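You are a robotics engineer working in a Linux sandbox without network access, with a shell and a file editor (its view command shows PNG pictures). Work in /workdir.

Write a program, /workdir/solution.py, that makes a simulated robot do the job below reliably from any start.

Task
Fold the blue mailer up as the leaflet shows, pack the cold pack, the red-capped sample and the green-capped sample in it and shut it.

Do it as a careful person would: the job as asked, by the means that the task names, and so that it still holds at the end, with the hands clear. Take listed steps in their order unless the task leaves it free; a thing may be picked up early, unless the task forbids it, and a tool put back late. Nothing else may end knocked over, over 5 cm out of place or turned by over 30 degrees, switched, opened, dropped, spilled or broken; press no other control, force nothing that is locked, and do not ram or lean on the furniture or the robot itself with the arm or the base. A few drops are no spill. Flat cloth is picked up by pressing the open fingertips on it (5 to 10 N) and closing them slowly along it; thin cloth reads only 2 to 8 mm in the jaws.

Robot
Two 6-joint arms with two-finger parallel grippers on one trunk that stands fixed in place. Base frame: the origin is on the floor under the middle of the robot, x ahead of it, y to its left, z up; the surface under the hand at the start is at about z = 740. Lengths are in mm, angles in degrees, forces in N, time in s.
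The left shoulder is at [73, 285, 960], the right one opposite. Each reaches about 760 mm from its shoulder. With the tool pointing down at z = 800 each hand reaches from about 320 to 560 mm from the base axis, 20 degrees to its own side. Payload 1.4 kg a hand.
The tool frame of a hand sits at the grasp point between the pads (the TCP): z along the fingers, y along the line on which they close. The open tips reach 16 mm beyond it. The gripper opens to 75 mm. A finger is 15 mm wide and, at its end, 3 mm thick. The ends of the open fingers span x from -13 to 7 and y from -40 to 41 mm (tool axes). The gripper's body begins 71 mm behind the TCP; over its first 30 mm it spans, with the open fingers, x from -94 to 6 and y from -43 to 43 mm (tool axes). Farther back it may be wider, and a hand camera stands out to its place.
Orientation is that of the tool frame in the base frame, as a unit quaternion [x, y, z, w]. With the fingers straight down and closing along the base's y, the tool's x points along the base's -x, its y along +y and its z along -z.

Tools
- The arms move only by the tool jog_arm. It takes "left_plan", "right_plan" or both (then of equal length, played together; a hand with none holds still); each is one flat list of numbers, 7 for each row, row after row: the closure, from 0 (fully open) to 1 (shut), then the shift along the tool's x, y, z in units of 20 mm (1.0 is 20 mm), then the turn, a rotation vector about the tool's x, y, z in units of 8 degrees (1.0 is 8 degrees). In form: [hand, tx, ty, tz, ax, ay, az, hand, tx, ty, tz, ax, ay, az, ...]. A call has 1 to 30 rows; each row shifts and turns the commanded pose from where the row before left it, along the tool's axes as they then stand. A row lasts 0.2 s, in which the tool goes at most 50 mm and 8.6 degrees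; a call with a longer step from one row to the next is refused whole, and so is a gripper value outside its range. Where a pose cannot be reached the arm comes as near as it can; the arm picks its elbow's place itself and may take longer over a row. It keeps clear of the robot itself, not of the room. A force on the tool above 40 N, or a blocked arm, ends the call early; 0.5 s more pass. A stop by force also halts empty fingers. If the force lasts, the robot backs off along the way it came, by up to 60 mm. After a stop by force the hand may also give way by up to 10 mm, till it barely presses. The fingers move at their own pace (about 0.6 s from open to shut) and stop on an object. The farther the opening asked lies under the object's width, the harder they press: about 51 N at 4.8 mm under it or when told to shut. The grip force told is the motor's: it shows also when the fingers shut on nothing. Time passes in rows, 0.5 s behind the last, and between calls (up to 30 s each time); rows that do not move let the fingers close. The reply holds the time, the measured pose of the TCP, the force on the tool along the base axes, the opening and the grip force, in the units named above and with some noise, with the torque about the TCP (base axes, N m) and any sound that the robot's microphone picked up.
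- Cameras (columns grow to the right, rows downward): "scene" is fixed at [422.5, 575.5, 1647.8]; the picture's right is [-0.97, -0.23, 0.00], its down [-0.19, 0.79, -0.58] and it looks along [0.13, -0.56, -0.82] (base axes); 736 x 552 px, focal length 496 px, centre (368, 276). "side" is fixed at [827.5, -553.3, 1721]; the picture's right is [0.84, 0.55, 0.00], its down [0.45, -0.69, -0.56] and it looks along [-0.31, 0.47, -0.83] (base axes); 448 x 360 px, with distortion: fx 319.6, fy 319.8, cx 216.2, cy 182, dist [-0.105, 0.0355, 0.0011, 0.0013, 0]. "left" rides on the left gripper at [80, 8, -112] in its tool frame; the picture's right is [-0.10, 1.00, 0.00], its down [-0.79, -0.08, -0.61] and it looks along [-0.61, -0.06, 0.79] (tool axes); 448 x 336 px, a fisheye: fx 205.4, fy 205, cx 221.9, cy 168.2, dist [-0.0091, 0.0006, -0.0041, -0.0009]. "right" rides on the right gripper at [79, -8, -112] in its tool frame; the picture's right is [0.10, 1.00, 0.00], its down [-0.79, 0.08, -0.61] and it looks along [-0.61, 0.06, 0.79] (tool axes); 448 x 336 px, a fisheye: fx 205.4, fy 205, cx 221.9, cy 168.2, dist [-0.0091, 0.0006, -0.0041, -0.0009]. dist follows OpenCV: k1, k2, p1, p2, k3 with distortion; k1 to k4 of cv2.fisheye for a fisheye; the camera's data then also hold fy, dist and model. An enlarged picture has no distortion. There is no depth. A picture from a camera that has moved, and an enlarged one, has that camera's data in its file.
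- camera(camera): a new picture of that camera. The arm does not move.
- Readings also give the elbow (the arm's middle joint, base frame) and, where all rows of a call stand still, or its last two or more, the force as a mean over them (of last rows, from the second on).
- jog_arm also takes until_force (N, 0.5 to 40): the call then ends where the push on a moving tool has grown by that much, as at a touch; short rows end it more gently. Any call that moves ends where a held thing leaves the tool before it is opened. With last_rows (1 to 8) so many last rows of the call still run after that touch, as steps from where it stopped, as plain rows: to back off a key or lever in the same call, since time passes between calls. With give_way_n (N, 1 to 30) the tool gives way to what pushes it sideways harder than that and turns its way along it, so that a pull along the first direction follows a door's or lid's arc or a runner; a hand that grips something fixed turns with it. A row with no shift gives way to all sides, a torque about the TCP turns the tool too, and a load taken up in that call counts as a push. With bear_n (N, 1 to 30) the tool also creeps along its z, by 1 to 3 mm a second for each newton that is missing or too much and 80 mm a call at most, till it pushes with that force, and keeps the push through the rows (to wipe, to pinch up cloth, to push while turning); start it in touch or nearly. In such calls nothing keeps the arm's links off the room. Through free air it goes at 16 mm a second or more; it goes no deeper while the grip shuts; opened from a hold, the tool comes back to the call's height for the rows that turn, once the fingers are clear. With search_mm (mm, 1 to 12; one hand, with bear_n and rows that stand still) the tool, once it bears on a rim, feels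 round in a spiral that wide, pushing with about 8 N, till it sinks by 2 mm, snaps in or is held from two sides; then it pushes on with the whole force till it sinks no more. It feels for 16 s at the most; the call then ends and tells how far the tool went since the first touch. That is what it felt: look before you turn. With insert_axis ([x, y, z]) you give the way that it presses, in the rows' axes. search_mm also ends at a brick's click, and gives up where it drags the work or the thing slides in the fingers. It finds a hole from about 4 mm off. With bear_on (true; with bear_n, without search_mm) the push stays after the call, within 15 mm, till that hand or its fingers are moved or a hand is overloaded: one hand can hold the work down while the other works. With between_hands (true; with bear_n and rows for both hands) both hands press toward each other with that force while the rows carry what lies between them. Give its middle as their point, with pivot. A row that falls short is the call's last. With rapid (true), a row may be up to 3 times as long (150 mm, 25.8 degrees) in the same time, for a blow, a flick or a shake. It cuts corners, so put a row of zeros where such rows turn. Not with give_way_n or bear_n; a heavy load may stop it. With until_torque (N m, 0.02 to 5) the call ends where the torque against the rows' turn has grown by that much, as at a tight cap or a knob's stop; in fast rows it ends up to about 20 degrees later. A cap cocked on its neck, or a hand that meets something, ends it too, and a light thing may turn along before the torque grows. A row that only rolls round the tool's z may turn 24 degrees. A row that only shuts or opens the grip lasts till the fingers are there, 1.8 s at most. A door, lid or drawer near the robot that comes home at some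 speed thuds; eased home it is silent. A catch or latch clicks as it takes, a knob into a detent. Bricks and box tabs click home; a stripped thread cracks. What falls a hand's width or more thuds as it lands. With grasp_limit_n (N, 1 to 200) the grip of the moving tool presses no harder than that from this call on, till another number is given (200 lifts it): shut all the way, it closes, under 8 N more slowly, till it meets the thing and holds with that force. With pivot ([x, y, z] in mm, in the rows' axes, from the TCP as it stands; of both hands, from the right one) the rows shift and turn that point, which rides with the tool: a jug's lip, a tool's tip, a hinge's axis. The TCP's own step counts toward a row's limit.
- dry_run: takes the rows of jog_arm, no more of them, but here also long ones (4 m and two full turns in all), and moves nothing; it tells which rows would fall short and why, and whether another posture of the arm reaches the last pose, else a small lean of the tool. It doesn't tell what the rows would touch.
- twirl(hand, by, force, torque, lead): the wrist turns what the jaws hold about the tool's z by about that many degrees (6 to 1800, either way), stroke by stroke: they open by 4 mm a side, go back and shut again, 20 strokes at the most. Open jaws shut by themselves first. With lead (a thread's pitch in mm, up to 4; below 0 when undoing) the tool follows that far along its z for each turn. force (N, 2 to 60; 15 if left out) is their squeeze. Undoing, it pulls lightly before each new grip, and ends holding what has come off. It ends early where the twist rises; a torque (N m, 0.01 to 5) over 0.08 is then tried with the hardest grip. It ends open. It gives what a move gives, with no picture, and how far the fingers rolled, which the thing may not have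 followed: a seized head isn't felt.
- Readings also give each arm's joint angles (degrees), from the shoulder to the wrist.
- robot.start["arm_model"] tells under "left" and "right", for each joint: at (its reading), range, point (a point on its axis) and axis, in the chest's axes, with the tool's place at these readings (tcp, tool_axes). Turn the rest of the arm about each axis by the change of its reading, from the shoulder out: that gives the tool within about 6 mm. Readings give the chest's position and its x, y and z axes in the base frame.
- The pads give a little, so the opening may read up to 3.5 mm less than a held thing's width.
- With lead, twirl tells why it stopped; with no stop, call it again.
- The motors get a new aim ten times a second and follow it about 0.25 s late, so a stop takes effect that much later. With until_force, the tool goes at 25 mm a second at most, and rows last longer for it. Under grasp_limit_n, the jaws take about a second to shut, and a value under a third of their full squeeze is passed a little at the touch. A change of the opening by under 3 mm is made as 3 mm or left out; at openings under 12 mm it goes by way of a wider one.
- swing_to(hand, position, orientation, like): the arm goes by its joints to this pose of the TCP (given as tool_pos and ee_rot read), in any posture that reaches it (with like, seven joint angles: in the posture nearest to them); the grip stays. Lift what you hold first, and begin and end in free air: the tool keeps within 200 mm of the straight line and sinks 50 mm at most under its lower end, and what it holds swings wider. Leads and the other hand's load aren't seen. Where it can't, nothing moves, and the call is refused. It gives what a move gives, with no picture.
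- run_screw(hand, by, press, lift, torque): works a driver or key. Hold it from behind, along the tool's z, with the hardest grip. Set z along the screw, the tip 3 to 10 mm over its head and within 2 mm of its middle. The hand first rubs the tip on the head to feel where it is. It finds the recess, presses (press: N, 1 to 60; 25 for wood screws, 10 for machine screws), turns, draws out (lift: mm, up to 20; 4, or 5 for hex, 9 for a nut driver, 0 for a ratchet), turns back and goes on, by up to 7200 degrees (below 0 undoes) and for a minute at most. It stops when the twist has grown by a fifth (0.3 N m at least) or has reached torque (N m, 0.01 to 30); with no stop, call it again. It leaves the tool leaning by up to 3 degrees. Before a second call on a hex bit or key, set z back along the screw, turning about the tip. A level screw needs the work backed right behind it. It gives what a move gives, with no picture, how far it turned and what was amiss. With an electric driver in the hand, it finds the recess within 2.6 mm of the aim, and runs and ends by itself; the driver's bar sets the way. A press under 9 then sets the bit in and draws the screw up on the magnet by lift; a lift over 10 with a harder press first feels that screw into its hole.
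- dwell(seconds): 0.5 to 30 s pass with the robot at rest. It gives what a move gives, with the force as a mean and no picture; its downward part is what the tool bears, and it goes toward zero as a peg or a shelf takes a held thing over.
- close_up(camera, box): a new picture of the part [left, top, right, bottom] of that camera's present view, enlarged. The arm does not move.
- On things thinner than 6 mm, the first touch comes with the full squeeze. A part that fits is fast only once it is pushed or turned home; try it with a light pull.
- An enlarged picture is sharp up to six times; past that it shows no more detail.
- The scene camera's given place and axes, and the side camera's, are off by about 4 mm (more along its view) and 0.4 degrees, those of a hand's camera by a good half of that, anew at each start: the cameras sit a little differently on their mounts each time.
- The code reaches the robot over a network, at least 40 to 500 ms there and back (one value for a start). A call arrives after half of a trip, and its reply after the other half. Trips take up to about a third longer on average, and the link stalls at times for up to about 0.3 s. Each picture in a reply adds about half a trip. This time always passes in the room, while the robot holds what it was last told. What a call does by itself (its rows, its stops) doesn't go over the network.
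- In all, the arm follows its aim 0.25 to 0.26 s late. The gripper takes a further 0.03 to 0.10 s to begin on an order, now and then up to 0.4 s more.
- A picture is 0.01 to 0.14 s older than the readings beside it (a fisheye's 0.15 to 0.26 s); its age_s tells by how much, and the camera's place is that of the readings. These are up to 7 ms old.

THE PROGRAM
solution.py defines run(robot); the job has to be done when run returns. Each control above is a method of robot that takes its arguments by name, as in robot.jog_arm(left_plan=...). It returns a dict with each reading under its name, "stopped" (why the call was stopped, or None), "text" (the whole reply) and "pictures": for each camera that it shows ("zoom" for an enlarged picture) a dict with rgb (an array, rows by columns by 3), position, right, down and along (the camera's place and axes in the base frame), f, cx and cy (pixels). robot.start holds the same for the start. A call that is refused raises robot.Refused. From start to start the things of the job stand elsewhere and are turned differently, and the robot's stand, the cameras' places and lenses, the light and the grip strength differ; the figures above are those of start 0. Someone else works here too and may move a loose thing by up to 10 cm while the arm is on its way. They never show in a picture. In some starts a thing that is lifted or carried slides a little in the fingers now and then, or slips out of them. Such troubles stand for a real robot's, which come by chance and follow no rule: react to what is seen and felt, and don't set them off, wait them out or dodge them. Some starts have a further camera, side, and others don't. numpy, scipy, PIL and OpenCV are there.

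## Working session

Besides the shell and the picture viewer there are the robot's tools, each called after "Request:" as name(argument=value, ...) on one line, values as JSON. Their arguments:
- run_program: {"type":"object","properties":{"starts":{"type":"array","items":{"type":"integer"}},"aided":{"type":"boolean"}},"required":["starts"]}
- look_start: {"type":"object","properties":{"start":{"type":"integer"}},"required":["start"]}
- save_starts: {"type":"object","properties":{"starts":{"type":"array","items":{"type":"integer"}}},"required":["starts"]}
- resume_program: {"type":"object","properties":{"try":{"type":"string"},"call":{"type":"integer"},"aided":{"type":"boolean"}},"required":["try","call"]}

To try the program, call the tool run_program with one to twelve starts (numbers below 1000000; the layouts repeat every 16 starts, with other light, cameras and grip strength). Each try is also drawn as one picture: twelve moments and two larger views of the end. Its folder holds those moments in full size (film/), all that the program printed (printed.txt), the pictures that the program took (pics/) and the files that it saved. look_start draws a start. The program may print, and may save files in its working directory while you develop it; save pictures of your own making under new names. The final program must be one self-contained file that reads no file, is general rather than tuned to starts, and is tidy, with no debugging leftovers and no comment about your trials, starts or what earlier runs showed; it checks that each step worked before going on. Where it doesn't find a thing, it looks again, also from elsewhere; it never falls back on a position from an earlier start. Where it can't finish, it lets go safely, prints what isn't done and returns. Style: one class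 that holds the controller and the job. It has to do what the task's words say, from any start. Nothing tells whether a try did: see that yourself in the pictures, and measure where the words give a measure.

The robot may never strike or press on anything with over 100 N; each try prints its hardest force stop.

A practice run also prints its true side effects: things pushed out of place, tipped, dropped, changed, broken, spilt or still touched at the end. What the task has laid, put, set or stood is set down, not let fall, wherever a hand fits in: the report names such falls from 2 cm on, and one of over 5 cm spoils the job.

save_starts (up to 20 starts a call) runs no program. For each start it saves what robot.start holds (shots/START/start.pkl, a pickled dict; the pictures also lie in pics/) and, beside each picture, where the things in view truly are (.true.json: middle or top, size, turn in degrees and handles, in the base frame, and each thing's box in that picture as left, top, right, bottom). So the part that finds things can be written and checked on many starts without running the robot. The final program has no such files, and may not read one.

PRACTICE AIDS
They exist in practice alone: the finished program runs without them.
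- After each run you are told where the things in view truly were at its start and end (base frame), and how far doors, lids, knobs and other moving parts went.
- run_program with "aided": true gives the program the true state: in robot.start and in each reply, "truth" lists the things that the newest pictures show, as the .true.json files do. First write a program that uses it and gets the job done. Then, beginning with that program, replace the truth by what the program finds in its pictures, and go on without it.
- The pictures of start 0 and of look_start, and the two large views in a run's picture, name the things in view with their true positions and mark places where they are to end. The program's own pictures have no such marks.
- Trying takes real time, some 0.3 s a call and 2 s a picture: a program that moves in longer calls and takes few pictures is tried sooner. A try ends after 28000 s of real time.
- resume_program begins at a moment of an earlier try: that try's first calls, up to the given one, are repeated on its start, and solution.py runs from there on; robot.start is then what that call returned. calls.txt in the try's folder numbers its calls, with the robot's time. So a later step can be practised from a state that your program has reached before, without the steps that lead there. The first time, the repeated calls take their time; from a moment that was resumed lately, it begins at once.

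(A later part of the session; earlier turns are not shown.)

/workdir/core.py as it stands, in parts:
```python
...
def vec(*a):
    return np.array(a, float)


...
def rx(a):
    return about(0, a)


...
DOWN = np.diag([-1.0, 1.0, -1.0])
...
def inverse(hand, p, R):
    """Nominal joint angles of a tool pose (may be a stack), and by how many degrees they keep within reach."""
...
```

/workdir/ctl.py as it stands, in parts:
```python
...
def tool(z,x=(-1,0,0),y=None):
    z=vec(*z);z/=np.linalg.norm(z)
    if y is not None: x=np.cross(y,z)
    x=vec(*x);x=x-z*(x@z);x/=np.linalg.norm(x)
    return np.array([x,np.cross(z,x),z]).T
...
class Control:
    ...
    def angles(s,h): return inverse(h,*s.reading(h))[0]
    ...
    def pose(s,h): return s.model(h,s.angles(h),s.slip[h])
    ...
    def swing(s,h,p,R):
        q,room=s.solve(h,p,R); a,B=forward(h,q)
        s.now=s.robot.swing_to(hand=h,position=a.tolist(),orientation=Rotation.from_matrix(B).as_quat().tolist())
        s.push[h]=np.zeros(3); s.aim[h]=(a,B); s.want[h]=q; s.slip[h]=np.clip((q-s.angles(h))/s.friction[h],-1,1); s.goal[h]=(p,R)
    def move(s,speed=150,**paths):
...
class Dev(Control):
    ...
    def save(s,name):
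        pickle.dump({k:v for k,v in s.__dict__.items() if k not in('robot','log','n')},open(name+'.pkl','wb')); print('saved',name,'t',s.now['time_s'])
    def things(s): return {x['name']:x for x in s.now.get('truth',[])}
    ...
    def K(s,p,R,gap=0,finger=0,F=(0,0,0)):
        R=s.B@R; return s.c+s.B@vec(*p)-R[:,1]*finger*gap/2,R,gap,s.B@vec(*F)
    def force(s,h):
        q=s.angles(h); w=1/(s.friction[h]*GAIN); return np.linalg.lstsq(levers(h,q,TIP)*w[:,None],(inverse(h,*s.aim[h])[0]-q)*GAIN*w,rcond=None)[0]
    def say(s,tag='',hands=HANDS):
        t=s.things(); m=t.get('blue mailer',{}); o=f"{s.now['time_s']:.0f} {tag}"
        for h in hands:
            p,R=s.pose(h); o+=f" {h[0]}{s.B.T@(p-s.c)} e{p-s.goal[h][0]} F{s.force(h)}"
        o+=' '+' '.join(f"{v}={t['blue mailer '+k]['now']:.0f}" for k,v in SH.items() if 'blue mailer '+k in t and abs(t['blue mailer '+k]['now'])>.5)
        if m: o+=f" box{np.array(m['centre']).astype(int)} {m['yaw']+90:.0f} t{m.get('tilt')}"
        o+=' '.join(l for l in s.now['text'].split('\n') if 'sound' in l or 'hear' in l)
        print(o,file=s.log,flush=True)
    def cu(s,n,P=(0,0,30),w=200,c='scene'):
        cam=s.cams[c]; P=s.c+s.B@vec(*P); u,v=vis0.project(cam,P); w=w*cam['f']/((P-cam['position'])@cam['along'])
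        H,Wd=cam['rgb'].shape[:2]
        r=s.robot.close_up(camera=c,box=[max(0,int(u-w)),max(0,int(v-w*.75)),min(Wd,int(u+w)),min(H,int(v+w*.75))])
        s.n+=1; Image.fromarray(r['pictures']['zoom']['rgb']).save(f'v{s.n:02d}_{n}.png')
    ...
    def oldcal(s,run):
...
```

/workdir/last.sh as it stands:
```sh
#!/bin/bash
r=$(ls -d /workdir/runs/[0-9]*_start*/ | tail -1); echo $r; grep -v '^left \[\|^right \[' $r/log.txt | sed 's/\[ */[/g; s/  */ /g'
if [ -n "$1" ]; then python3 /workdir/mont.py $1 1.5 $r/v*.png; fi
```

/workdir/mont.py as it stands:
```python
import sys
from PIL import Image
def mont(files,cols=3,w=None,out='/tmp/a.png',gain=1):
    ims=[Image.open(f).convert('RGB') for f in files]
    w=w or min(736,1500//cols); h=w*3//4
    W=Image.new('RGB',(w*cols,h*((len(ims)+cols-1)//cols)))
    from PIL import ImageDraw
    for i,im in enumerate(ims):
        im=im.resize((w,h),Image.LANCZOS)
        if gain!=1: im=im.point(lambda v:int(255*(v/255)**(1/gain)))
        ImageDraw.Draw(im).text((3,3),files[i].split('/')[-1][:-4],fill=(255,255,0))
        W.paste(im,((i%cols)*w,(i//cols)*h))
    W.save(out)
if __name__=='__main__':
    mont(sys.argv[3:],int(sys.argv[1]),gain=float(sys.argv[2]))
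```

Request:
run_program(starts=[6], aided=true)

```text
start 6: the program ran to its end; ended at 46 s after 27 calls; force stops 0; side effects: lab box front is still touched; picture: runs/014_start6/film.png
truly, at the start (base frame, mm): blue mailer middle [399.0, 61.0, 741.0], turned -90.0 degrees; cold pack middle [406.0, 515.0, 748.0], turned 102.0 degrees; blue mailer inside top [403.0, 61.0, 743.0], turned -90.0 degrees; red-capped sample middle [334.0, -288.0, 748.0], turned -31.0 degrees; green-capped sample middle [502.0, -273.0, 748.0], turned -165.0 degrees; blue mailer left front ear middle [302.0, 184.0, 741.0], turned to -0.0 degrees (shut 90.0, open 0.0); blue mailer right front ear middle [302.0, -62.0, 741.0], turned to -0.0 degrees (shut 90.0, open 0.0); blue mailer front wall middle [301.0, 61.0, 741.0], turned to 0.0 degrees (shut 90.0, open 0.0); blue mailer left outer wall middle [399.0, 196.0, 741.0], turned to 0.0 degrees (shut 90.0, open 0.0); blue mailer left wall top middle [399.0, 236.0, 741.0], turned to 0.0 degrees (shut 90.0, open 0.0); blue mailer right outer wall middle [399.0, -74.0, 741.0], turned to 0.0 degrees (shut 90.0, open 0.0); blue mailer right wall top middle [399.0, -114.0, 741.0], turned to 0.0 degrees (shut 90.0, open 0.0); blue mailer left inner wall middle [399.0, 275.0, 741.0], turned to 0.0 degrees (shut 90.0, open 0.0); blue mailer right inner wall middle [399.0, -153.0, 741.0], turned to 0.0 degrees (shut 90.0, open 0.0); blue mailer left back ear middle [496.0, 184.0, 741.0], turned to 0.0 degrees (shut 90.0, open 0.0); blue mailer back wall middle [497.0, 61.0, 741.0], turned to -0.0 degrees (shut 90.0, open 0.0)
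truly, at the end (base frame, mm): blue mailer middle [399.0, 61.0, 742.0], turned -90.0 degrees; cold pack middle [406.0, 515.0, 748.0], turned 102.0 degrees; blue mailer inside top [403.0, 61.0, 743.0], turned -90.0 degrees; red-capped sample middle [334.0, -288.0, 748.0], turned -31.0 degrees; green-capped sample middle [502.0, -273.0, 748.0], turned -165.0 degrees; blue mailer front wall middle [301.0, 61.0, 741.0], turned to 0.0 degrees (shut 90.0, open 0.0); blue mailer right front ear middle [302.0, -61.0, 741.0], turned to 0.0 degrees (shut 90.0, open 0.0); blue mailer left front ear middle [302.0, 184.0, 742.0], turned to 0.7 degrees (shut 90.0, open 0.0); blue mailer right outer wall middle [399.0, -74.0, 742.0], turned to 0.0 degrees (shut 90.0, open 0.0); blue mailer left wall top middle [399.0, 236.0, 742.0], turned to -0.0 degrees (shut 90.0, open 0.0); blue mailer left outer wall middle [399.0, 196.0, 742.0], turned to 0.0 degrees (shut 90.0, open 0.0); blue mailer left inner wall middle [399.0, 276.0, 742.0], turned to -0.0 degrees (shut 90.0, open 0.0); blue mailer right wall top middle [399.0, -113.0, 742.0], turned to -0.0 degrees (shut 90.0, open 0.0); blue mailer right inner wall middle [399.0, -153.0, 742.0], turned to -0.0 degrees (shut 90.0, open 0.0); blue mailer back wall middle [497.0, 61.0, 742.0], turned to -0.0 degrees (shut 90.0, open 0.0); blue mailer right back ear middle [496.0, -61.0, 742.0], turned to 0.0 degrees (shut 90.0, open 0.0)
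truly, parts that move: blue mailer left front ear turns from 90 (shut) to 0 (open) degrees: -0 at the start, -0 to 4.6 on the way, 0.7 at the end; blue mailer right front ear turns from 90 (shut) to 0 (open) degrees: -0 at the start, -0 to -0 on the way, 0 at the end; blue mailer front wall turns from 90 (shut) to 0 (open) degrees: 0 at the start, 0 to 0 on the way, 0 at the end; blue mailer left outer wall turns from 90 (shut) to 0 (open) degrees: 0 at the start, 0 to 0 on the way, 0 at the end; blue mailer left wall top turns from 90 (shut) to 0 (open) degrees: 0 at the start, 0 to 0 on the way, -0 at the end; blue mailer right outer wall turns from 90 (shut) to 0 (open) degrees: 0 at the start, 0 to 0 on the way, 0 at the end; blue mailer right wall top turns from 90 (shut) to 0 (open) degrees: 0 at the start, 0 to 0 on the way, -0 at the end; blue mailer left inner wall turns from 90 (shut) to 0 (open) degrees: 0 at the start, 0 to 0 on the way, -0 at the end
```

```bash
cd /workdir; ./last.sh 3
```

```text
/workdir/runs/014_start6/
7 hold l[-95.1 131.1 31.1] e[-2.1 1.4 -1.8] F[-0.4 -2.5 -5.2] r[-93.7 -42.9 -1.1] e[-0.7 -2.9 -4.1] F[-0.5 0.4 -18.5] box[399 61 741] 0 t0
8 down l[-95.7 125.7 12.4] e[-2.7 1. -1.2] F[-0.3 -1.7 -7.4] box[399 61 742] 0 t0
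10 push l[-94.2 115.5 13.7] e[-1.2 -1.6 0.2] F[0.4 -7.3 -0.9] r[-94.6 -42.4 -0.7] e[-1.6 -2.4 -3.7] F[0.3 3.8 -13.1] box[399 61 742] 0 t0
11 2 l[-93.6 115.2 17.2] e[-0.6 -1.9 1.7] F[-0.1 -7.2 1.4] lfe=4 box[399 61 742] 0 t0
12 4 l[-93.8 115.3 18.7] e[-0.8 -1.8 1.1] F[0.1 -7.1 1.1] lfe=5 box[399 61 742] 0 t0
13 6 l[-92.4 92.9 29.1] e[0.6 -23.9 9.6] F[0.5 -0.4 2.6] lfe=1 box[399 61 742] 0 t0
14 9 l[-90.4 90.4 33.5] e[2.6 -26. 11. ] F[0.3 0.2 1.6] lfe=1 box[399 61 742] 0 t0
15 12 l[-88.8 90. 35.7] e[4.2 -25.9 10.3] F[-0.3 -0. 0.6] lfe=1 box[399 61 742] 0 t0
16 16 l[-87.7 89.6 38.5] e[5.3 -25.4 9.1] F[-0.6 -0.3 -0.2] lfe=1 box[399 61 742] 0 t0
17 20 l[-88.3 88.2 41.6] e[4.7 -25.5 8.5] F[-0.6 -0.1 -0.5] lfe=1 box[399 61 742] 0 t0
18 25 l[-88.7 86.6 45.9] e[4.3 -25.2 8.1] F[-0.2 0.2 -0.1] lfe=1 box[399 61 742] 0 t0
20 30 l[-89.2 85. 49.7] e[3.8 -24.5 7.5] F[0. 0.5 0.4] lfe=1 box[399 61 742] 0 t0
21 40 l[-89.6 83.1 54.5] e[3.4 -20.7 4.1] F[-0.3 0.5 0.3] lfe=1 box[399 61 742] 0 t0
22 50 l[-90.4 80.4 57.8] e[2.6 -16.2 0.3] F[-0.5 0. -0.9] lfe=1 box[399 61 742] 0 t0
24 60 l[-92.1 76.7 62.3] e[0.9 -11.7 -1. ] F[-0.3 -0. -1.1] lfe=1 box[399 61 742] 0 t0
28 free l[-93.2 164.9 93. ] e[-0.2 0.2 0.1] F[0.4 1.2 4.4] r[-94.6 -42. -0.6] e[-1.6 -2. -3.6] F[0.4 3.8 -12.6] lfe=1 box[399 61 742] 0 t0
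34 wait lfe=1 box[399 61 742] 0 t0
40 wait lfe=1 box[399 61 742] 0 t0
46 wait lfe=1 box[399 61 742] 0 t0
```

View /tmp/a.png

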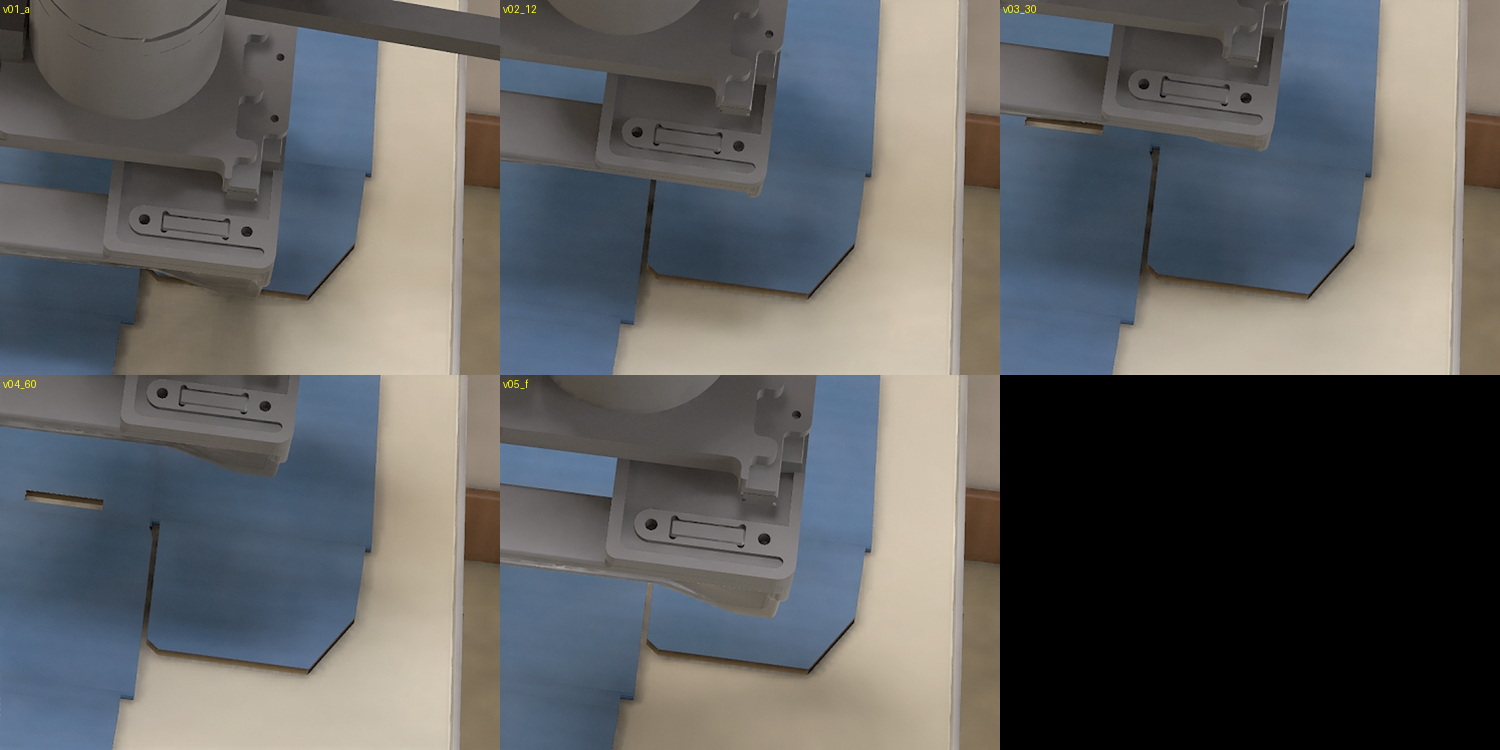

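```bash
cd /workdir; cat > solution.py <<'E'
import sys; sys.path.insert(0,'/workdir')
from ctl import *
def run(robot):
    d=Dev(robot); d.oldcal('005_start6'); K=d.K
    RH=tool((0,.15,-1),x=(-1,0,0))
    d.swing('left',*K((-93,200,100),DOWN)[:2]); d.swing('right',*K((-93,-40,100),RH)[:2])
    d.move(right=[K((-93,-40,15),RH)],left=[K((-93,165,20),DOWN,75,1)])
    d.move(30,right=[K((-93,-40,3),RH),K((-93,-40,3),RH,F=(0,1,-16))])
    ang=lambda:d.things().get('blue mailer left front ear',{}).get('now',-9)
    for t,N in((6,3.5),(6,6),(15,3.5),(15,6),(30,5),(6,9)):
      try:
        RL=rx(-t)@DOWN
        d.move(60,left=[K((-93,162,12),RL,75,1)]); d.move(30,left=[K((-93,157,.7),RL,75,1),K((-93,157,.7),RL,75,1,(0,0,-3))]); z0=d.pose('left')[0][2]
        d.move(20,left=[K((-93,152.4,.7),RL,75,1,(0,-2,-3)),K((-93,152.4,.7),RL,75,1,(0,-N,-3))]); o=f't{t} N{N} z{d.pose("left")[0][2]-z0:.1f}:'; a0=ang()
        for a in(1,3,5,7,9,12,16,20,25,30,40,50,60):
            c,s_=np.cos(np.radians(a)),np.sin(np.radians(a)); T=min(1,a/20-.5)
            d.move(20,left=[K((-93,95+57.4*c,.7+57.4*s_),RL,75,1,(0,-N*c-T*s_,-N*s_+T*c))]); p=d.pose('left')[0]
            o+=f' [{p[2]-z0:.1f} {ang():.1f} {d.force("left")[1]:.1f}]'
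            if ang()<a*.5-4: break
        print(o,file=d.log)
        d.move(60,left=[K((-93,95+57.4*c,15+57.4*s_),RL,75,1),K((-93,170,20+57*s_),RL,75,1)]); d.say('free',[])
        if ang()>6:
            for i in range(3): d.now=robot.dwell(seconds=5); d.say('wait',[])
            break
      except Trouble as e: print(e)
E
```

```text
(no output)
```

Request:
run_program(starts=[6], aided=true)

```text
start 6: the program ran to its end; ended at 39 s after 21 calls; force stops 0; side effects: lab box front is still touched; picture: runs/015_start6/film.png
truly, at the start (base frame, mm): blue mailer middle [399.0, 61.0, 741.0], turned -90.0 degrees; cold pack middle [406.0, 515.0, 748.0], turned 102.0 degrees; blue mailer inside top [403.0, 61.0, 743.0], turned -90.0 degrees; red-capped sample middle [334.0, -288.0, 748.0], turned -31.0 degrees; green-capped sample middle [502.0, -273.0, 748.0], turned -165.0 degrees; blue mailer left front ear middle [302.0, 184.0, 741.0], turned to -0.0 degrees (shut 90.0, open 0.0); blue mailer right front ear middle [302.0, -62.0, 741.0], turned to -0.0 degrees (shut 90.0, open 0.0); blue mailer front wall middle [301.0, 61.0, 741.0], turned to 0.0 degrees (shut 90.0, open 0.0); blue mailer left outer wall middle [399.0, 196.0, 741.0], turned to 0.0 degrees (shut 90.0, open 0.0); blue mailer left wall top middle [399.0, 236.0, 741.0], turned to 0.0 degrees (shut 90.0, open 0.0); blue mailer right outer wall middle [399.0, -74.0, 741.0], turned to 0.0 degrees (shut 90.0, open 0.0); blue mailer right wall top middle [399.0, -114.0, 741.0], turned to 0.0 degrees (shut 90.0, open 0.0); blue mailer left inner wall middle [399.0, 275.0, 741.0], turned to 0.0 degrees (shut 90.0, open 0.0); blue mailer right inner wall middle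 [399.0, -153.0, 741.0], turned to 0.0 degrees (shut 90.0, open 0.0); blue mailer left back ear middle [496.0, 184.0, 741.0], turned to 0.0 degrees (shut 90.0, open 0.0); blue mailer back wall middle [497.0, 61.0, 741.0], turned to -0.0 degrees (shut 90.0, open 0.0)
truly, at the end (base frame, mm): blue mailer middle [399.0, 61.0, 742.0], turned -90.0 degrees; cold pack middle [406.0, 515.0, 748.0], turned 102.0 degrees; blue mailer inside top [403.0, 61.0, 743.0], turned -90.0 degrees; red-capped sample middle [334.0, -288.0, 748.0], turned -31.0 degrees; green-capped sample middle [502.0, -273.0, 748.0], turned -165.0 degrees; blue mailer front wall middle [301.0, 61.0, 741.0], turned to 0.0 degrees (shut 90.0, open 0.0); blue mailer left front ear middle [302.0, 184.0, 745.0], turned to 7.4 degrees (shut 90.0, open 0.0); blue mailer right front ear middle [302.0, -62.0, 741.0], turned to 0.0 degrees (shut 90.0, open 0.0); blue mailer left outer wall middle [399.0, 196.0, 742.0], turned to 0.0 degrees (shut 90.0, open 0.0); blue mailer left wall top middle [399.0, 236.0, 742.0], turned to -0.0 degrees (shut 90.0, open 0.0); blue mailer right outer wall middle [399.0, -74.0, 742.0], turned to 0.0 degrees (shut 90.0, open 0.0); blue mailer left inner wall middle [399.0, 275.0, 742.0], turned to -0.0 degrees (shut 90.0, open 0.0); blue mailer right wall top middle [399.0, -114.0, 742.0], turned to -0.0 degrees (shut 90.0, open 0.0); blue mailer right inner wall middle [399.0, -153.0, 742.0], turned to -0.0 degrees (shut 90.0, open 0.0); blue mailer back wall middle [497.0, 61.0, 742.0], turned to -0.0 degrees (shut 90.0, open 0.0); blue mailer left back ear middle [496.0, 184.0, 742.0], turned to -0.0 degrees (shut 90.0, open 0.0)
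truly, parts that move: blue mailer left front ear turns from 90 (shut) to 0 (open) degrees: -0 at the start, -0 to 26.5 on the way, 7.4 at the end; blue mailer right front ear turns from 90 (shut) to 0 (open) degrees: -0 at the start, -0 to -0 on the way, 0 at the end; blue mailer front wall turns from 90 (shut) to 0 (open) degrees: 0 at the start, 0 to 0 on the way, 0 at the end; blue mailer left outer wall turns from 90 (shut) to 0 (open) degrees: 0 at the start, 0 to 0 on the way, 0 at the end; blue mailer left wall top turns from 90 (shut) to 0 (open) degrees: 0 at the start, 0 to 0 on the way, -0 at the end; blue mailer right outer wall turns from 90 (shut) to 0 (open) degrees: 0 at the start, 0 to 0 on the way, 0 at the end; blue mailer right wall top turns from 90 (shut) to 0 (open) degrees: 0 at the start, 0 to 0 on the way, -0 at the end; blue mailer left inner wall turns from 90 (shut) to 0 (open) degrees: 0 at the start, 0 to 0 on the way, -0 at the end
```

```bash
cd /workdir; ./last.sh
```

```text
/workdir/runs/015_start6/
t6 N3.5 z0.6: [2.6 1.5 -3.5] [4.8 3.8 -3.5] [6.3 5.4 -3.4] [8.2 7.3 -3.3] [9.9 9.4 -3.3] [13.0 12.2 -3.3] [16.1 15.2 -3.2] [20.2 19.5 -3.2] [26.4 26.5 -3.2] [33.3 7.4 -1.4]
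22 free lfe=7 box[399 61 742] 0 t0
27 wait lfe=7 box[399 61 742] 0 t0
33 wait lfe=7 box[399 61 742] 0 t0
38 wait lfe=7 box[399 61 742] 0 t0
```

```bash
cd /workdir
cat > solution.py <<'E'
import sys; sys.path.insert(0,'/workdir')
from ctl import *
def run(robot):
    d=Dev(robot); d.oldcal('005_start6'); K=d.K
    RH=tool((0,.25,-1),x=(-1,0,0))
    d.swing('left',*K((-93,200,100),DOWN)[:2]); d.swing('right',*K((-93,-60,100),RH)[:2])
    d.move(right=[K((-93,-60,15),RH)],left=[K((-93,165,20),DOWN,75,1)])
    d.move(30,right=[K((-93,-60,3),RH),K((-93,-60,3),RH,F=(0,1,-14))])
    ang=lambda:d.things().get('blue mailer left front ear',{}).get('now',-9)
    cs=lambda a:(np.cos(np.radians(a)),np.sin(np.radians(a)))
    RL=rx(-6)@DOWN; N=3.5
    d.move(60,left=[K((-93,162,12),RL,75,1)]); d.move(30,left=[K((-93,157,.7),RL,75,1),K((-93,157,.7),RL,75,1,(0,0,-3))])
    d.move(20,left=[K((-93,152.4,.7),RL,75,1,(0,-2,-3)),K((-93,152.4,.7),RL,75,1,(0,-N,-3))])
    d.move(20,left=[K((-93,95+57.4*cs(a)[0],.7+57.4*cs(a)[1]),RL,75,1,(0,-N*cs(a)[0],-N*cs(a)[1])) for a in range(0,31,3)]); d.say('lift',['left'])
    t=35; RL=rx(-t)@DOWN; z=RL[:,2]
    d.move(60,left=[K((-93,170,25),RL,0)]); d.say('free',[])
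    for top in(45,70,90,110,130,150):
      try:
        a0=ang(); s=min(15,(57.4*cs(a0)[1]-3)/cs(t)[0])
        def P(a):
            c,s_=cs(a); n=vec(0,s_,-c)*3.5+(-93,95,1.5)
            return n+vec(0,c,s_)*57.4+z*s if a<90-t else n+vec(0,c,s_)*(57.4-s)
        d.move(60,left=[K(P(a0)+(0,25,3),RL),K(P(a0)+(0,6,0),RL)]); o=f'from {a0}: '
        for a in np.arange(a0,top+9,10):
            a=min(a,top); d.move(40,left=[K(P(a),RL)]); f=d.force('left'); q=d.angles('left')
            dq=(inverse('left',*d.aim['left'])[0]-q)
            o+=f' [{a:.0f} {ang():.0f} {f[1]:.1f},{f[2]:.1f} j5 {dq[4]:.1f}]'
        d.move(60,left=[K(P(a),RL) for a in np.arange(top,top-40,-10) if a>5]+[K(P(max(top-40,10))+(0,15,0),RL)])
        print(o,'rest',ang(),f'r {57.4-s:.0f}',file=d.log)
      except Trouble as e: print(e)
    d.cu('f',(-93,100,20),110)
    for i in range(3): d.now=robot.dwell(seconds=10); print(ang(),file=d.log)
E
```

```text
(no output)
```

Request:
run_program(starts=[6], aided=true)

```text
start 6: the program ran to its end; ended at 140 s after 91 calls; force stops 0; side effects: lab box front is still touched; picture: runs/016_start6/film.png
truly, at the start (base frame, mm): blue mailer middle [399.0, 61.0, 741.0], turned -90.0 degrees; cold pack middle [406.0, 515.0, 748.0], turned 102.0 degrees; blue mailer inside top [403.0, 61.0, 743.0], turned -90.0 degrees; red-capped sample middle [334.0, -288.0, 748.0], turned -31.0 degrees; green-capped sample middle [502.0, -273.0, 748.0], turned -165.0 degrees; blue mailer left front ear middle [302.0, 184.0, 741.0], turned to -0.0 degrees (shut 90.0, open 0.0); blue mailer right front ear middle [302.0, -62.0, 741.0], turned to -0.0 degrees (shut 90.0, open 0.0); blue mailer front wall middle [301.0, 61.0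, 741.0], turned to 0.0 degrees (shut 90.0, open 0.0); blue mailer left outer wall middle [399.0, 196.0, 741.0], turned to 0.0 degrees (shut 90.0, open 0.0); blue mailer left wall top middle [399.0, 236.0, 741.0], turned to 0.0 degrees (shut 90.0, open 0.0); blue mailer right outer wall middle [399.0, -74.0, 741.0], turned to 0.0 degrees (shut 90.0, open 0.0); blue mailer right wall top middle [399.0, -114.0, 741.0], turned to 0.0 degrees (shut 90.0, open 0.0); blue mailer left inner wall middle [399.0, 275.0, 741.0], turned to 0.0 degrees (shut 90.0, open 0.0); blue mailer right inner wall middle [399.0, -153.0, 741.0], turned to 0.0 degrees (shut 90.0, open 0.0); blue mailer left back ear middle [496.0, 184.0, 741.0], turned to 0.0 degrees (shut 90.0, open 0.0); blue mailer back wall middle [497.0, 61.0, 741.0], turned to -0.0 degrees (shut 90.0, open 0.0)
truly, at the end (base frame, mm): blue mailer middle [399.0, 61.0, 742.0], turned -90.0 degrees; cold pack middle [406.0, 515.0, 748.0], turned 102.0 degrees; blue mailer inside top [403.0, 61.0, 743.0], turned -90.0 degrees; red-capped sample middle [334.0, -288.0, 748.0], turned -31.0 degrees; green-capped sample middle [502.0, -273.0, 748.0], turned -165.0 degrees; blue mailer right front ear middle [302.0, -61.0, 742.0], turned to 0.0 degrees (shut 90.0, open 0.0); blue mailer front wall middle [301.0, 61.0, 741.0], turned to 0.0 degrees (shut 90.0, open 0.0); blue mailer left front ear middle [302.0, 184.0, 741.0], turned to -0.0 degrees (shut 90.0, open 0.0); blue mailer right outer wall middle [399.0, -74.0, 742.0], turned to 0.0 degrees (shut 90.0, open 0.0); blue mailer left outer wall middle [399.0, 196.0, 742.0], turned to -0.0 degrees (shut 90.0, open 0.0); blue mailer left wall top middle [399.0, 236.0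, 742.0], turned to -0.0 degrees (shut 90.0, open 0.0); blue mailer right wall top middle [399.0, -114.0, 742.0], turned to -0.0 degrees (shut 90.0, open 0.0); blue mailer left inner wall middle [399.0, 275.0, 742.0], turned to -0.0 degrees (shut 90.0, open 0.0); blue mailer right inner wall middle [399.0, -153.0, 742.0], turned to -0.0 degrees (shut 90.0, open 0.0); blue mailer right back ear middle [496.0, -61.0, 742.0], turned to 0.0 degrees (shut 90.0, open 0.0); blue mailer left back ear middle [496.0, 184.0, 742.0], turned to -0.0 degrees (shut 90.0, open 0.0)
truly, parts that move: blue mailer left front ear turns from 90 (shut) to 0 (open) degrees: -0 at the start, -0 to -0 on the way, -0 at the end; blue mailer right front ear turns from 90 (shut) to 0 (open) degrees: -0 at the start, -0 to -0 on the way, 0 at the end; blue mailer front wall turns from 90 (shut) to 0 (open) degrees: 0 at the start, 0 to 0 on the way, 0 at the end; blue mailer left outer wall turns from 90 (shut) to 0 (open) degrees: 0 at the start, 0 to 0 on the way, -0 at the end; blue mailer left wall top turns from 90 (shut) to 0 (open) degrees: 0 at the start, 0 to 0 on the way, -0 at the end; blue mailer right outer wall turns from 90 (shut) to 0 (open) degrees: 0 at the start, 0 to 0 on the way, 0 at the end; blue mailer right wall top turns from 90 (shut) to 0 (open) degrees: 0 at the start, 0 to 0 on the way, -0 at the end; blue mailer left inner wall turns from 90 (shut) to 0 (open) degrees: 0 at the start, 0 to 0 on the way, -0 at the end
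```

```bash
cd /workdir; ./last.sh
```

```text
/workdir/runs/016_start6/
13 lift l[-86.8 98. 32.4] e[6.2 -9.5 -0.9] F[-0.3 -0.2 3.4] box[399 61 742] 0 t0
15 free box[399 61 742] 0 t0
from -0.0: [-0 -0 -1.6,-1.4 j5 -0.4] [10 -0 -0.1,0.9 j5 -0.5] [20 -0 -0.5,0.4 j5 -0.4] [30 -0 -0.7,0.2 j5 -0.4] [40 -0 -0.2,0.8 j5 -0.5] [45 -0 0.1,1.2 j5 -0.5] rest -0.0 r 61
from -0.0: [-0 -0 -1.5,-1.2 j5 -0.5] [10 -0 -1.1,-0.4 j5 -0.5] [20 -0 -0.7,0.2 j5 -0.5] [30 -0 -0.7,0.2 j5 -0.5] [40 -0 -0.7,0.2 j5 -0.6] [50 -0 -1.0,-0.7 j5 -0.3] [60 -0 -1.4,-1.0 j5 -0.3] [70 -0 -1.9,-1.7 j5 -0.3] rest -0.0 r 61
from -0.0: [-0 -0 -1.1,-0.5 j5 -0.5] [10 -0 -0.9,-0.0 j5 -0.4] [20 -0 -0.6,0.2 j5 -0.4] [30 -0 -0.5,0.7 j5 -0.5] [40 -0 -0.4,0.9 j5 -0.6] [50 -0 -0.8,0.1 j5 -0.5] [60 -0 -0.6,0.4 j5 -0.6] [70 -0 -1.7,-1.4 j5 -0.3] [80 -0 -1.2,-1.2 j5 -0.1] [90 -0 -2.2,-3.0 j5 0.5] rest -0.0 r 61
from -0.0: [-0 -0 -1.2,-0.8 j5 -0.4] [10 -0 -0.9,-0.2 j5 -0.4] [20 -0 -0.9,-0.1 j5 -0.4] [30 -0 -0.9,-0.1 j5 -0.4] [40 -0 -0.9,-0.0 j5 -0.5] [50 -0 -0.9,0.1 j5 -0.5] [60 -0 -0.5,0.5 j5 -0.6] [70 -0 -1.1,-0.7 j5 -0.3] [80 -0 -1.3,-1.4 j5 0.1] [90 -0 -1.0,-1.7 j5 0.5] [100 -0 -1.5,-2.8 j5 0.8] [110 -0 -1.1,-2.0 j5 0.6] rest -0.0 r 61
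from -0.0: [-0 -0 -1.2,-1.1 j5 -0.3] [10 -0 0.1,0.9 j5 -0.3] [20 -0 0.5,1.7 j5 -0.4] [30 -0 -0.1,0.9 j5 -0.4] [40 -0 -0.6,0.3 j5 -0.5] [50 -0 -0.4,0.3 j5 -0.3] [60 -0 0.1,1.1 j5 -0.5] [70 -0 -0.7,-0.3 j5 -0.3] [80 -0 -1.6,-1.7 j5 -0.1] [90 -0 -0.6,-1.0 j5 0.4] [100 -0 -2.0,-3.3 j5 0.9] [110 -0 -1.0,-1.9 j5 0.5] [120 -0 -1.0,-2.1 j5 0.7] [130 -0 -1.7,-2.8 j5 0.6] rest -0.0 r 61
from -0.0: [-0 -0 -0.6,0.4 j5 -0.7] [10 -0 1.0,2.8 j5 -0.7] [20 -0 0.1,1.7 j5 -0.8] [30 -0 0.1,1.3 j5 -0.5] [40 -0 -1.2,-0.4 j5 -0.5] [50 -0 -0.5,0.5 j5 -0.5] [60 -0 -0.4,0.3 j5 -0.3] [70 -0 -0.1,0.5 j5 -0.4] [80 -0 -0.7,-0.7 j5 -0.1] [90 -0 -0.3,-0.8 j5 0.4] [100 -0 -0.2,-1.0 j5 0.7] [110 -0 -1.0,-2.0 j5 0.6] [120 -0 -1.4,-2.4 j5 0.5] [130 -0 -1.1,-2.0 j5 0.5] [140 -0 -1.3,-2.3 j5 0.7] [150 -0 -1.8,-2.8 j5 0.7] rest -0.0 r 61
-0.0
-0.0
-0.0
```

```bash
cd /workdir; cat > solution.py <<'E'
import sys; sys.path.insert(0,'/workdir')
from ctl import *
def run(robot):
    d=Dev(robot); d.oldcal('005_start6'); K=d.K
    RH=tool((0,.25,-1),x=(-1,0,0))
    d.swing('left',*K((-93,200,100),DOWN)[:2]); d.swing('right',*K((-93,-60,100),RH)[:2])
    d.move(right=[K((-93,-60,15),RH)],left=[K((-93,165,20),DOWN,75,1)])
    d.move(30,right=[K((-93,-60,3),RH),K((-93,-60,3),RH,F=(0,1,-14))])
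    ang=lambda:d.things().get('blue mailer left front ear',{}).get('now',-9)
    cs=lambda a:(np.cos(np.radians(a)),np.sin(np.radians(a)))
    def tip(): p,R=d.pose('left'); return d.B.T@(p+R[:,1]*37.5-d.c)
    for t in(4,8,14):
     for D in(3,7):
      for N in(2,3.5,5,7):
        RL=rx(-t)@DOWN
        d.move(60,left=[K((-93,160,12),RL,75,1)]); d.move(30,left=[K((-93,157,.7),RL,75,1),K((-93,157,.7),RL,75,1,(0,0,-D))]); p0=tip()
        d.move(20,left=[K((-93,152.4,.7),RL,75,1,(0,-D,-D)),K((-93,152.4,.7),RL,75,1,(0,-N-D*.5,-D))]); p1=tip()
        if N==3.5 and D==3:
            r=robot.close_up(camera='left',box=[230,120,340,202]); d.n+=1; Image.fromarray(r['pictures']['zoom']['rgb']).save(f'v{d.n:02d}_t{t}.png')
        d.move(20,left=[K((-93,95+57.4*cs(a)[0],.7+57.4*cs(a)[1]),RL,75,1,(0,-N*cs(a)[0],-N*cs(a)[1])) for a in range(0,10,3)]); p2=tip()
        print(t,D,N,p0[1:],p1[1:],p2[1:],ang(),file=d.log)
        d.move(60,left=[K((-93,152,12),RL,75,1)])
E
```

```text
(no output)
```

Request:
run_program(starts=[6], aided=true)

```text
start 6: the program ran to its end; ended at 171 s after 127 calls; force stops 0; side effects: lab box front is still touched; picture: runs/017_start6/film.png
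truly, at the start (base frame, mm): blue mailer middle [399.0, 61.0, 741.0], turned -90.0 degrees; cold pack middle [406.0, 515.0, 748.0], turned 102.0 degrees; blue mailer inside top [403.0, 61.0, 743.0], turned -90.0 degrees; red-capped sample middle [334.0, -288.0, 748.0], turned -31.0 degrees; green-capped sample middle [502.0, -273.0, 748.0], turned -165.0 degrees; blue mailer left front ear middle [302.0, 184.0, 741.0], turned to -0.0 degrees (shut 90.0, open 0.0); blue mailer right front ear middle [302.0, -62.0, 741.0], turned to -0.0 degrees (shut 90.0, open 0.0); blue mailer front wall middle [301.0, 61.0, 741.0], turned to 0.0 degrees (shut 90.0, open 0.0); blue mailer left outer wall middle [399.0, 196.0, 741.0], turned to 0.0 degrees (shut 90.0, open 0.0); blue mailer left wall top middle [399.0, 236.0, 741.0], turned to 0.0 degrees (shut 90.0, open 0.0); blue mailer right outer wall middle [399.0, -74.0, 741.0], turned to 0.0 degrees (shut 90.0, open 0.0); blue mailer right wall top middle [399.0, -114.0, 741.0], turned to 0.0 degrees (shut 90.0, open 0.0); blue mailer left inner wall middle [399.0, 275.0, 741.0], turned to 0.0 degrees (shut 90.0, open 0.0); blue mailer right inner wall middle [399.0, -153.0, 741.0], turned to 0.0 degrees (shut 90.0, open 0.0); blue mailer left back ear middle [496.0, 184.0, 741.0], turned to 0.0 degrees (shut 90.0, open 0.0); blue mailer back wall middle [497.0, 61.0, 741.0], turned to -0.0 degrees (shut 90.0, open 0.0)
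truly, at the end (base frame, mm): blue mailer middle [400.0, 59.0, 742.0], turned -91.0 degrees; cold pack middle [406.0, 515.0, 748.0], turned 102.0 degrees; blue mailer inside top [404.0, 59.0, 743.0], turned -91.0 degrees; red-capped sample middle [334.0, -288.0, 748.0], turned -31.0 degrees; green-capped sample middle [502.0, -273.0, 748.0], turned -165.0 degrees; blue mailer left front ear middle [304.0, 183.0, 742.0], turned to 0.3 degrees (shut 90.0, open 0.0); blue mailer right front ear middle [302.0, -62.0, 742.0], turned to 0.0 degrees (shut 90.0, open 0.0); blue mailer front wall middle [302.0, 60.0, 741.0], turned to 0.0 degrees (shut 90.0, open 0.0); blue mailer left outer wall middle [401.0, 194.0, 742.0], turned to 0.0 degrees (shut 90.0, open 0.0); blue mailer left wall top middle [402.0, 234.0, 742.0], turned to -0.0 degrees (shut 90.0, open 0.0); blue mailer right outer wall middle [399.0, -76.0, 742.0], turned to 0.0 degrees (shut 90.0, open 0.0); blue mailer left inner wall middle [402.0, 274.0, 742.0], turned to -0.0 degrees (shut 90.0, open 0.0); blue mailer right wall top middle [398.0, -115.0, 742.0], turned to -0.0 degrees (shut 90.0, open 0.0); blue mailer right inner wall middle [398.0, -155.0, 742.0], turned to -0.0 degrees (shut 90.0, open 0.0); blue mailer left back ear middle [498.0, 181.0, 742.0], turned to -0.0 degrees (shut 90.0, open 0.0); blue mailer right back ear middle [495.0, -64.0, 742.0], turned to 0.0 degrees (shut 90.0, open 0.0)
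truly, parts that move: blue mailer left front ear turns from 90 (shut) to 0 (open) degrees: -0 at the start, -0 to 9.6 on the way, 0.3 at the end; blue mailer right front ear turns from 90 (shut) to 0 (open) degrees: -0 at the start, -0 to -0 on the way, 0 at the end; blue mailer front wall turns from 90 (shut) to 0 (open) degrees: 0 at the start, 0 to 0 on the way, 0 at the end; blue mailer left outer wall turns from 90 (shut) to 0 (open) degrees: 0 at the start, 0 to 0 on the way, 0 at the end; blue mailer left wall top turns from 90 (shut) to 0 (open) degrees: 0 at the start, 0 to 0 on the way, -0 at the end; blue mailer right outer wall turns from 90 (shut) to 0 (open) degrees: 0 at the start, 0 to 0.1 on the way, 0 at the end; blue mailer right wall top turns from 90 (shut) to 0 (open) degrees: 0 at the start, 0 to 0 on the way, -0 at the end; blue mailer left inner wall turns from 90 (shut) to 0 (open) degrees: 0 at the start, 0 to 0 on the way, -0 at the end
```

```bash
cd /workdir; ./last.sh 3
```

```text
/workdir/runs/017_start6/
4 3 2 [159.5 -1.3] [151.8 -1. ] [149.2 10. ] 0.4
4 3 3.5 [159.8 -1.2] [151.4 -0.7] [150.4 7.7] 8.4
4 3 5 [158.4 -1.5] [150.7 -0.8] [149.8 7.2] 8.0
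4 3 7 [158.9 -1.4] [150.2 -1.1] [149.1 8.6] 9.6
4 7 2 [159.8 -1.5] [149.6 -1.6] [150.2 8.8] 0.4
4 7 3.5 [160.1 -1.8] [150.7 -1.4] [150.1 7.8] 8.5
4 7 5 [160.4 -2. ] [150.3 -1.5] [149.7 7.1] 8.3
4 7 7 [159.9 -1.5] [150. -1.7] [149.3 6.6] 7.9
8 3 2 [158.8 -1.2] [151.7 -1. ] [149.9 9.2] 0.5
8 3 3.5 [159.4 -1.2] [151.3 -1.2] [150.1 7.2] 8.4
8 3 5 [158.7 -1. ] [150.6 -1. ] [149.7 7.1] 8.4
8 3 7 [158.2 -1.3] [150.1 -1. ] [149.2 6.4] 7.3
8 7 2 [160.3 -1.4] [150.2 -1.4] [148.9 8.4] 0.6
8 7 3.5 [158.7 -1.7] [150.8 -1.7] [150. 8.1] 9.3
8 7 5 [160.1 -1.5] [150.3 -1.3] [149.7 7.4] 8.1
8 7 7 [160.7 -1.5] [149.6 -1.4] [149. 7.5] 8.4
14 3 2 [158.2 -0.9] [151.8 -0.8] [148.6 9.2] 0.7
14 3 3.5 [158.3 -1.2] [150.8 -0.7] [150.1 7.7] 8.1
14 3 5 [158. -0.9] [150.7 -0.5] [149.8 7.4] 7.6
14 3 7 [159.2 -0.9] [149.8 -0.4] [149. 7.7] 8.1
14 7 2 [158.5 -1.2] [150. -1.2] [149.9 7.9] 0.7
14 7 3.5 [158.8 -1.4] [150.7 -1.1] [149.8 7.3] 8.3
14 7 5 [158.9 -1.4] [150.1 -0.9] [149.2 7.7] 7.9
14 7 7 [160.3 -1.4] [149.5 -0.7] [148.9 6.1] 6.3
```

```bash
cd /workdir
cat > solution.py <<'E'
import sys; sys.path.insert(0,'/workdir')
from ctl import *
def run(robot):
    d=Dev(robot); d.oldcal('005_start6'); K=d.K
    RH=tool((0,.25,-1),x=(-1,0,0))
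    d.swing('left',*K((-93,200,100),DOWN)[:2]); d.swing('right',*K((-93,-60,100),RH)[:2])
    d.move(right=[K((-93,-60,15),RH)],left=[K((-93,165,20),DOWN,75,1)])
    d.move(30,right=[K((-93,-60,3),RH),K((-93,-60,3),RH,F=(0,1,-14))])
    ang=lambda:d.things().get('blue mailer left front ear',{}).get('now',-9)
    cs=lambda a:(np.cos(np.radians(a)),np.sin(np.radians(a)))
    RL=rx(-8)@DOWN; N=5; D=4
    d.move(60,left=[K((-93,162,12),RL,75,1)]); d.move(30,left=[K((-93,157,.7),RL,75,1),K((-93,157,.7),RL,75,1,(0,0,-D))])
    d.move(20,left=[K((-93,152.4,.7),RL,75,1,(0,-D,-D)),K((-93,152.4,.7),RL,75,1,(0,-N-D/2,-D))])
    d.move(20,left=[K((-93,95+57.4*cs(a)[0],.7+57.4*cs(a)[1]),RL,75,1,(0,-N*cs(a)[0],-N*cs(a)[1])) for a in range(0,37,3)]); d.say('lift',['left'])
    t=35; RL=rx(-t)@DOWN; z=RL[:,2]
    d.move(60,left=[K((-93,150,35),rx(-8)@DOWN,75,1),K((-93,170,25),rx(-8)@DOWN,75,1),K((-93,170,25),RL,0)]); d.say('free',[])
    if ang()<5: return
    for top in(45,70,90,110,130,150):
      try:
        a0=ang(); s=min(15,(57.4*cs(a0)[1]-3)/cs(t)[0])
        def P(a):
            c,s_=cs(a); n=vec(0,s_,-c)*3.5+(-93,95,1.5)
            return n+vec(0,c,s_)*57.4+z*s if a<90-t else n+vec(0,c,s_)*(57.4-s)
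        d.move(60,left=[K(P(a0)+(0,25,3),RL),K(P(a0)+(0,6,0),RL)]); o=f'from {a0}: '
        for a in np.arange(a0,top+9,10):
            a=min(a,top); d.move(40,left=[K(P(a),RL)]); f=d.force('left'); q=d.angles('left')
            dq=(inverse('left',*d.aim['left'])[0]-q)
            o+=f' [{a:.0f} {ang():.0f} j{dq[4]:.1f}]'
        d.move(60,left=[K(P(a),RL) for a in np.arange(top,top-40,-10) if a>5]+[K(P(max(top-40,10))+(0,15,0),RL)])
        print(o,'rest',ang(),f'r {57.4-s:.0f}',file=d.log)
      except Trouble as e: print(e)
    d.cu('f',(-93,100,20),110)
    for i in range(3): d.now=robot.dwell(seconds=10); print(ang(),file=d.log)
E
```

```text
(no output)
```

Request:
run_program(starts=[6], aided=true)

```text
start 6: the program ran to its end; ended at 16 s after 9 calls; force stops 0; side effects: lab box front is still touched; picture: runs/018_start6/film.png
truly, at the start (base frame, mm): blue mailer middle [399.0, 61.0, 741.0], turned -90.0 degrees; cold pack middle [406.0, 515.0, 748.0], turned 102.0 degrees; blue mailer inside top [403.0, 61.0, 743.0], turned -90.0 degrees; red-capped sample middle [334.0, -288.0, 748.0], turned -31.0 degrees; green-capped sample middle [502.0, -273.0, 748.0], turned -165.0 degrees; blue mailer left front ear middle [302.0, 184.0, 741.0], turned to -0.0 degrees (shut 90.0, open 0.0); blue mailer right front ear middle [302.0, -62.0, 741.0], turned to -0.0 degrees (shut 90.0, open 0.0); blue mailer front wall middle [301.0, 61.0, 741.0], turned to 0.0 degrees (shut 90.0, open 0.0); blue mailer left outer wall middle [399.0, 196.0, 741.0], turned to 0.0 degrees (shut 90.0, open 0.0); blue mailer left wall top middle [399.0, 236.0, 741.0], turned to 0.0 degrees (shut 90.0, open 0.0); blue mailer right outer wall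 middle [399.0, -74.0, 741.0], turned to 0.0 degrees (shut 90.0, open 0.0); blue mailer right wall top middle [399.0, -114.0, 741.0], turned to 0.0 degrees (shut 90.0, open 0.0); blue mailer left inner wall middle [399.0, 275.0, 741.0], turned to 0.0 degrees (shut 90.0, open 0.0); blue mailer right inner wall middle [399.0, -153.0, 741.0], turned to 0.0 degrees (shut 90.0, open 0.0); blue mailer left back ear middle [496.0, 184.0, 741.0], turned to 0.0 degrees (shut 90.0, open 0.0); blue mailer back wall middle [497.0, 61.0, 741.0], turned to -0.0 degrees (shut 90.0, open 0.0)
truly, at the end (base frame, mm): blue mailer middle [399.0, 61.0, 742.0], turned -90.0 degrees; cold pack middle [406.0, 515.0, 748.0], turned 102.0 degrees; blue mailer inside top [403.0, 61.0, 743.0], turned -90.0 degrees; red-capped sample middle [334.0, -288.0, 748.0], turned -31.0 degrees; green-capped sample middle [502.0, -273.0, 748.0], turned -165.0 degrees; blue mailer right front ear middle [302.0, -62.0, 741.0], turned to 0.0 degrees (shut 90.0, open 0.0); blue mailer left front ear middle [302.0, 184.0, 743.0], turned to 2.2 degrees (shut 90.0, open 0.0); blue mailer front wall middle [301.0, 61.0, 741.0], turned to 0.0 degrees (shut 90.0, open 0.0); blue mailer left wall top middle [399.0, 236.0, 742.0], turned to -0.0 degrees (shut 90.0, open 0.0); blue mailer left inner wall middle [399.0, 275.0, 742.0], turned to -0.0 degrees (shut 90.0, open 0.0); blue mailer left outer wall middle [399.0, 196.0, 742.0], turned to -0.0 degrees (shut 90.0, open 0.0); blue mailer right outer wall middle [399.0, -74.0, 742.0], turned to 0.0 degrees (shut 90.0, open 0.0); blue mailer right wall top middle [399.0, -114.0, 742.0], turned to -0.0 degrees (shut 90.0, open 0.0); blue mailer right inner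 wall middle [399.0, -153.0, 742.0], turned to -0.0 degrees (shut 90.0, open 0.0); blue mailer left back ear middle [496.0, 184.0, 742.0], turned to -0.0 degrees (shut 90.0, open 0.0); blue mailer right back ear middle [496.0, -61.0, 742.0], turned to 0.0 degrees (shut 90.0, open 0.0)
truly, parts that move: blue mailer left front ear turns from 90 (shut) to 0 (open) degrees: -0 at the start, -0 to 2.2 on the way, 2.2 at the end; blue mailer right front ear turns from 90 (shut) to 0 (open) degrees: -0 at the start, -0 to -0 on the way, 0 at the end; blue mailer front wall turns from 90 (shut) to 0 (open) degrees: 0 at the start, 0 to 0 on the way, 0 at the end; blue mailer left outer wall turns from 90 (shut) to 0 (open) degrees: 0 at the start, 0 to 0 on the way, -0 at the end; blue mailer left wall top turns from 90 (shut) to 0 (open) degrees: 0 at the start, 0 to 0 on the way, -0 at the end; blue mailer right outer wall turns from 90 (shut) to 0 (open) degrees: 0 at the start, 0 to 0 on the way, 0 at the end; blue mailer right wall top turns from 90 (shut) to 0 (open) degrees: 0 at the start, 0 to 0 on the way, -0 at the end; blue mailer left inner wall turns from 90 (shut) to 0 (open) degrees: 0 at the start, 0 to 0 on the way, -0 at the end
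```

```bash
cd /workdir; ./last.sh
```

```text
/workdir/runs/018_start6/
14 lift l[-86.7 92.5 38. ] e[6.3 -11.8 -1.6] F[-0.5 -0.5 1.7] lfe=2 box[399 61 742] 0 t0
16 free lfe=2 box[399 61 742] 0 t0
```

```bash
cd /workdir; python3 mont.py 3 1.8 runs/017_start6/v*.png
```

```text
(no output)
```

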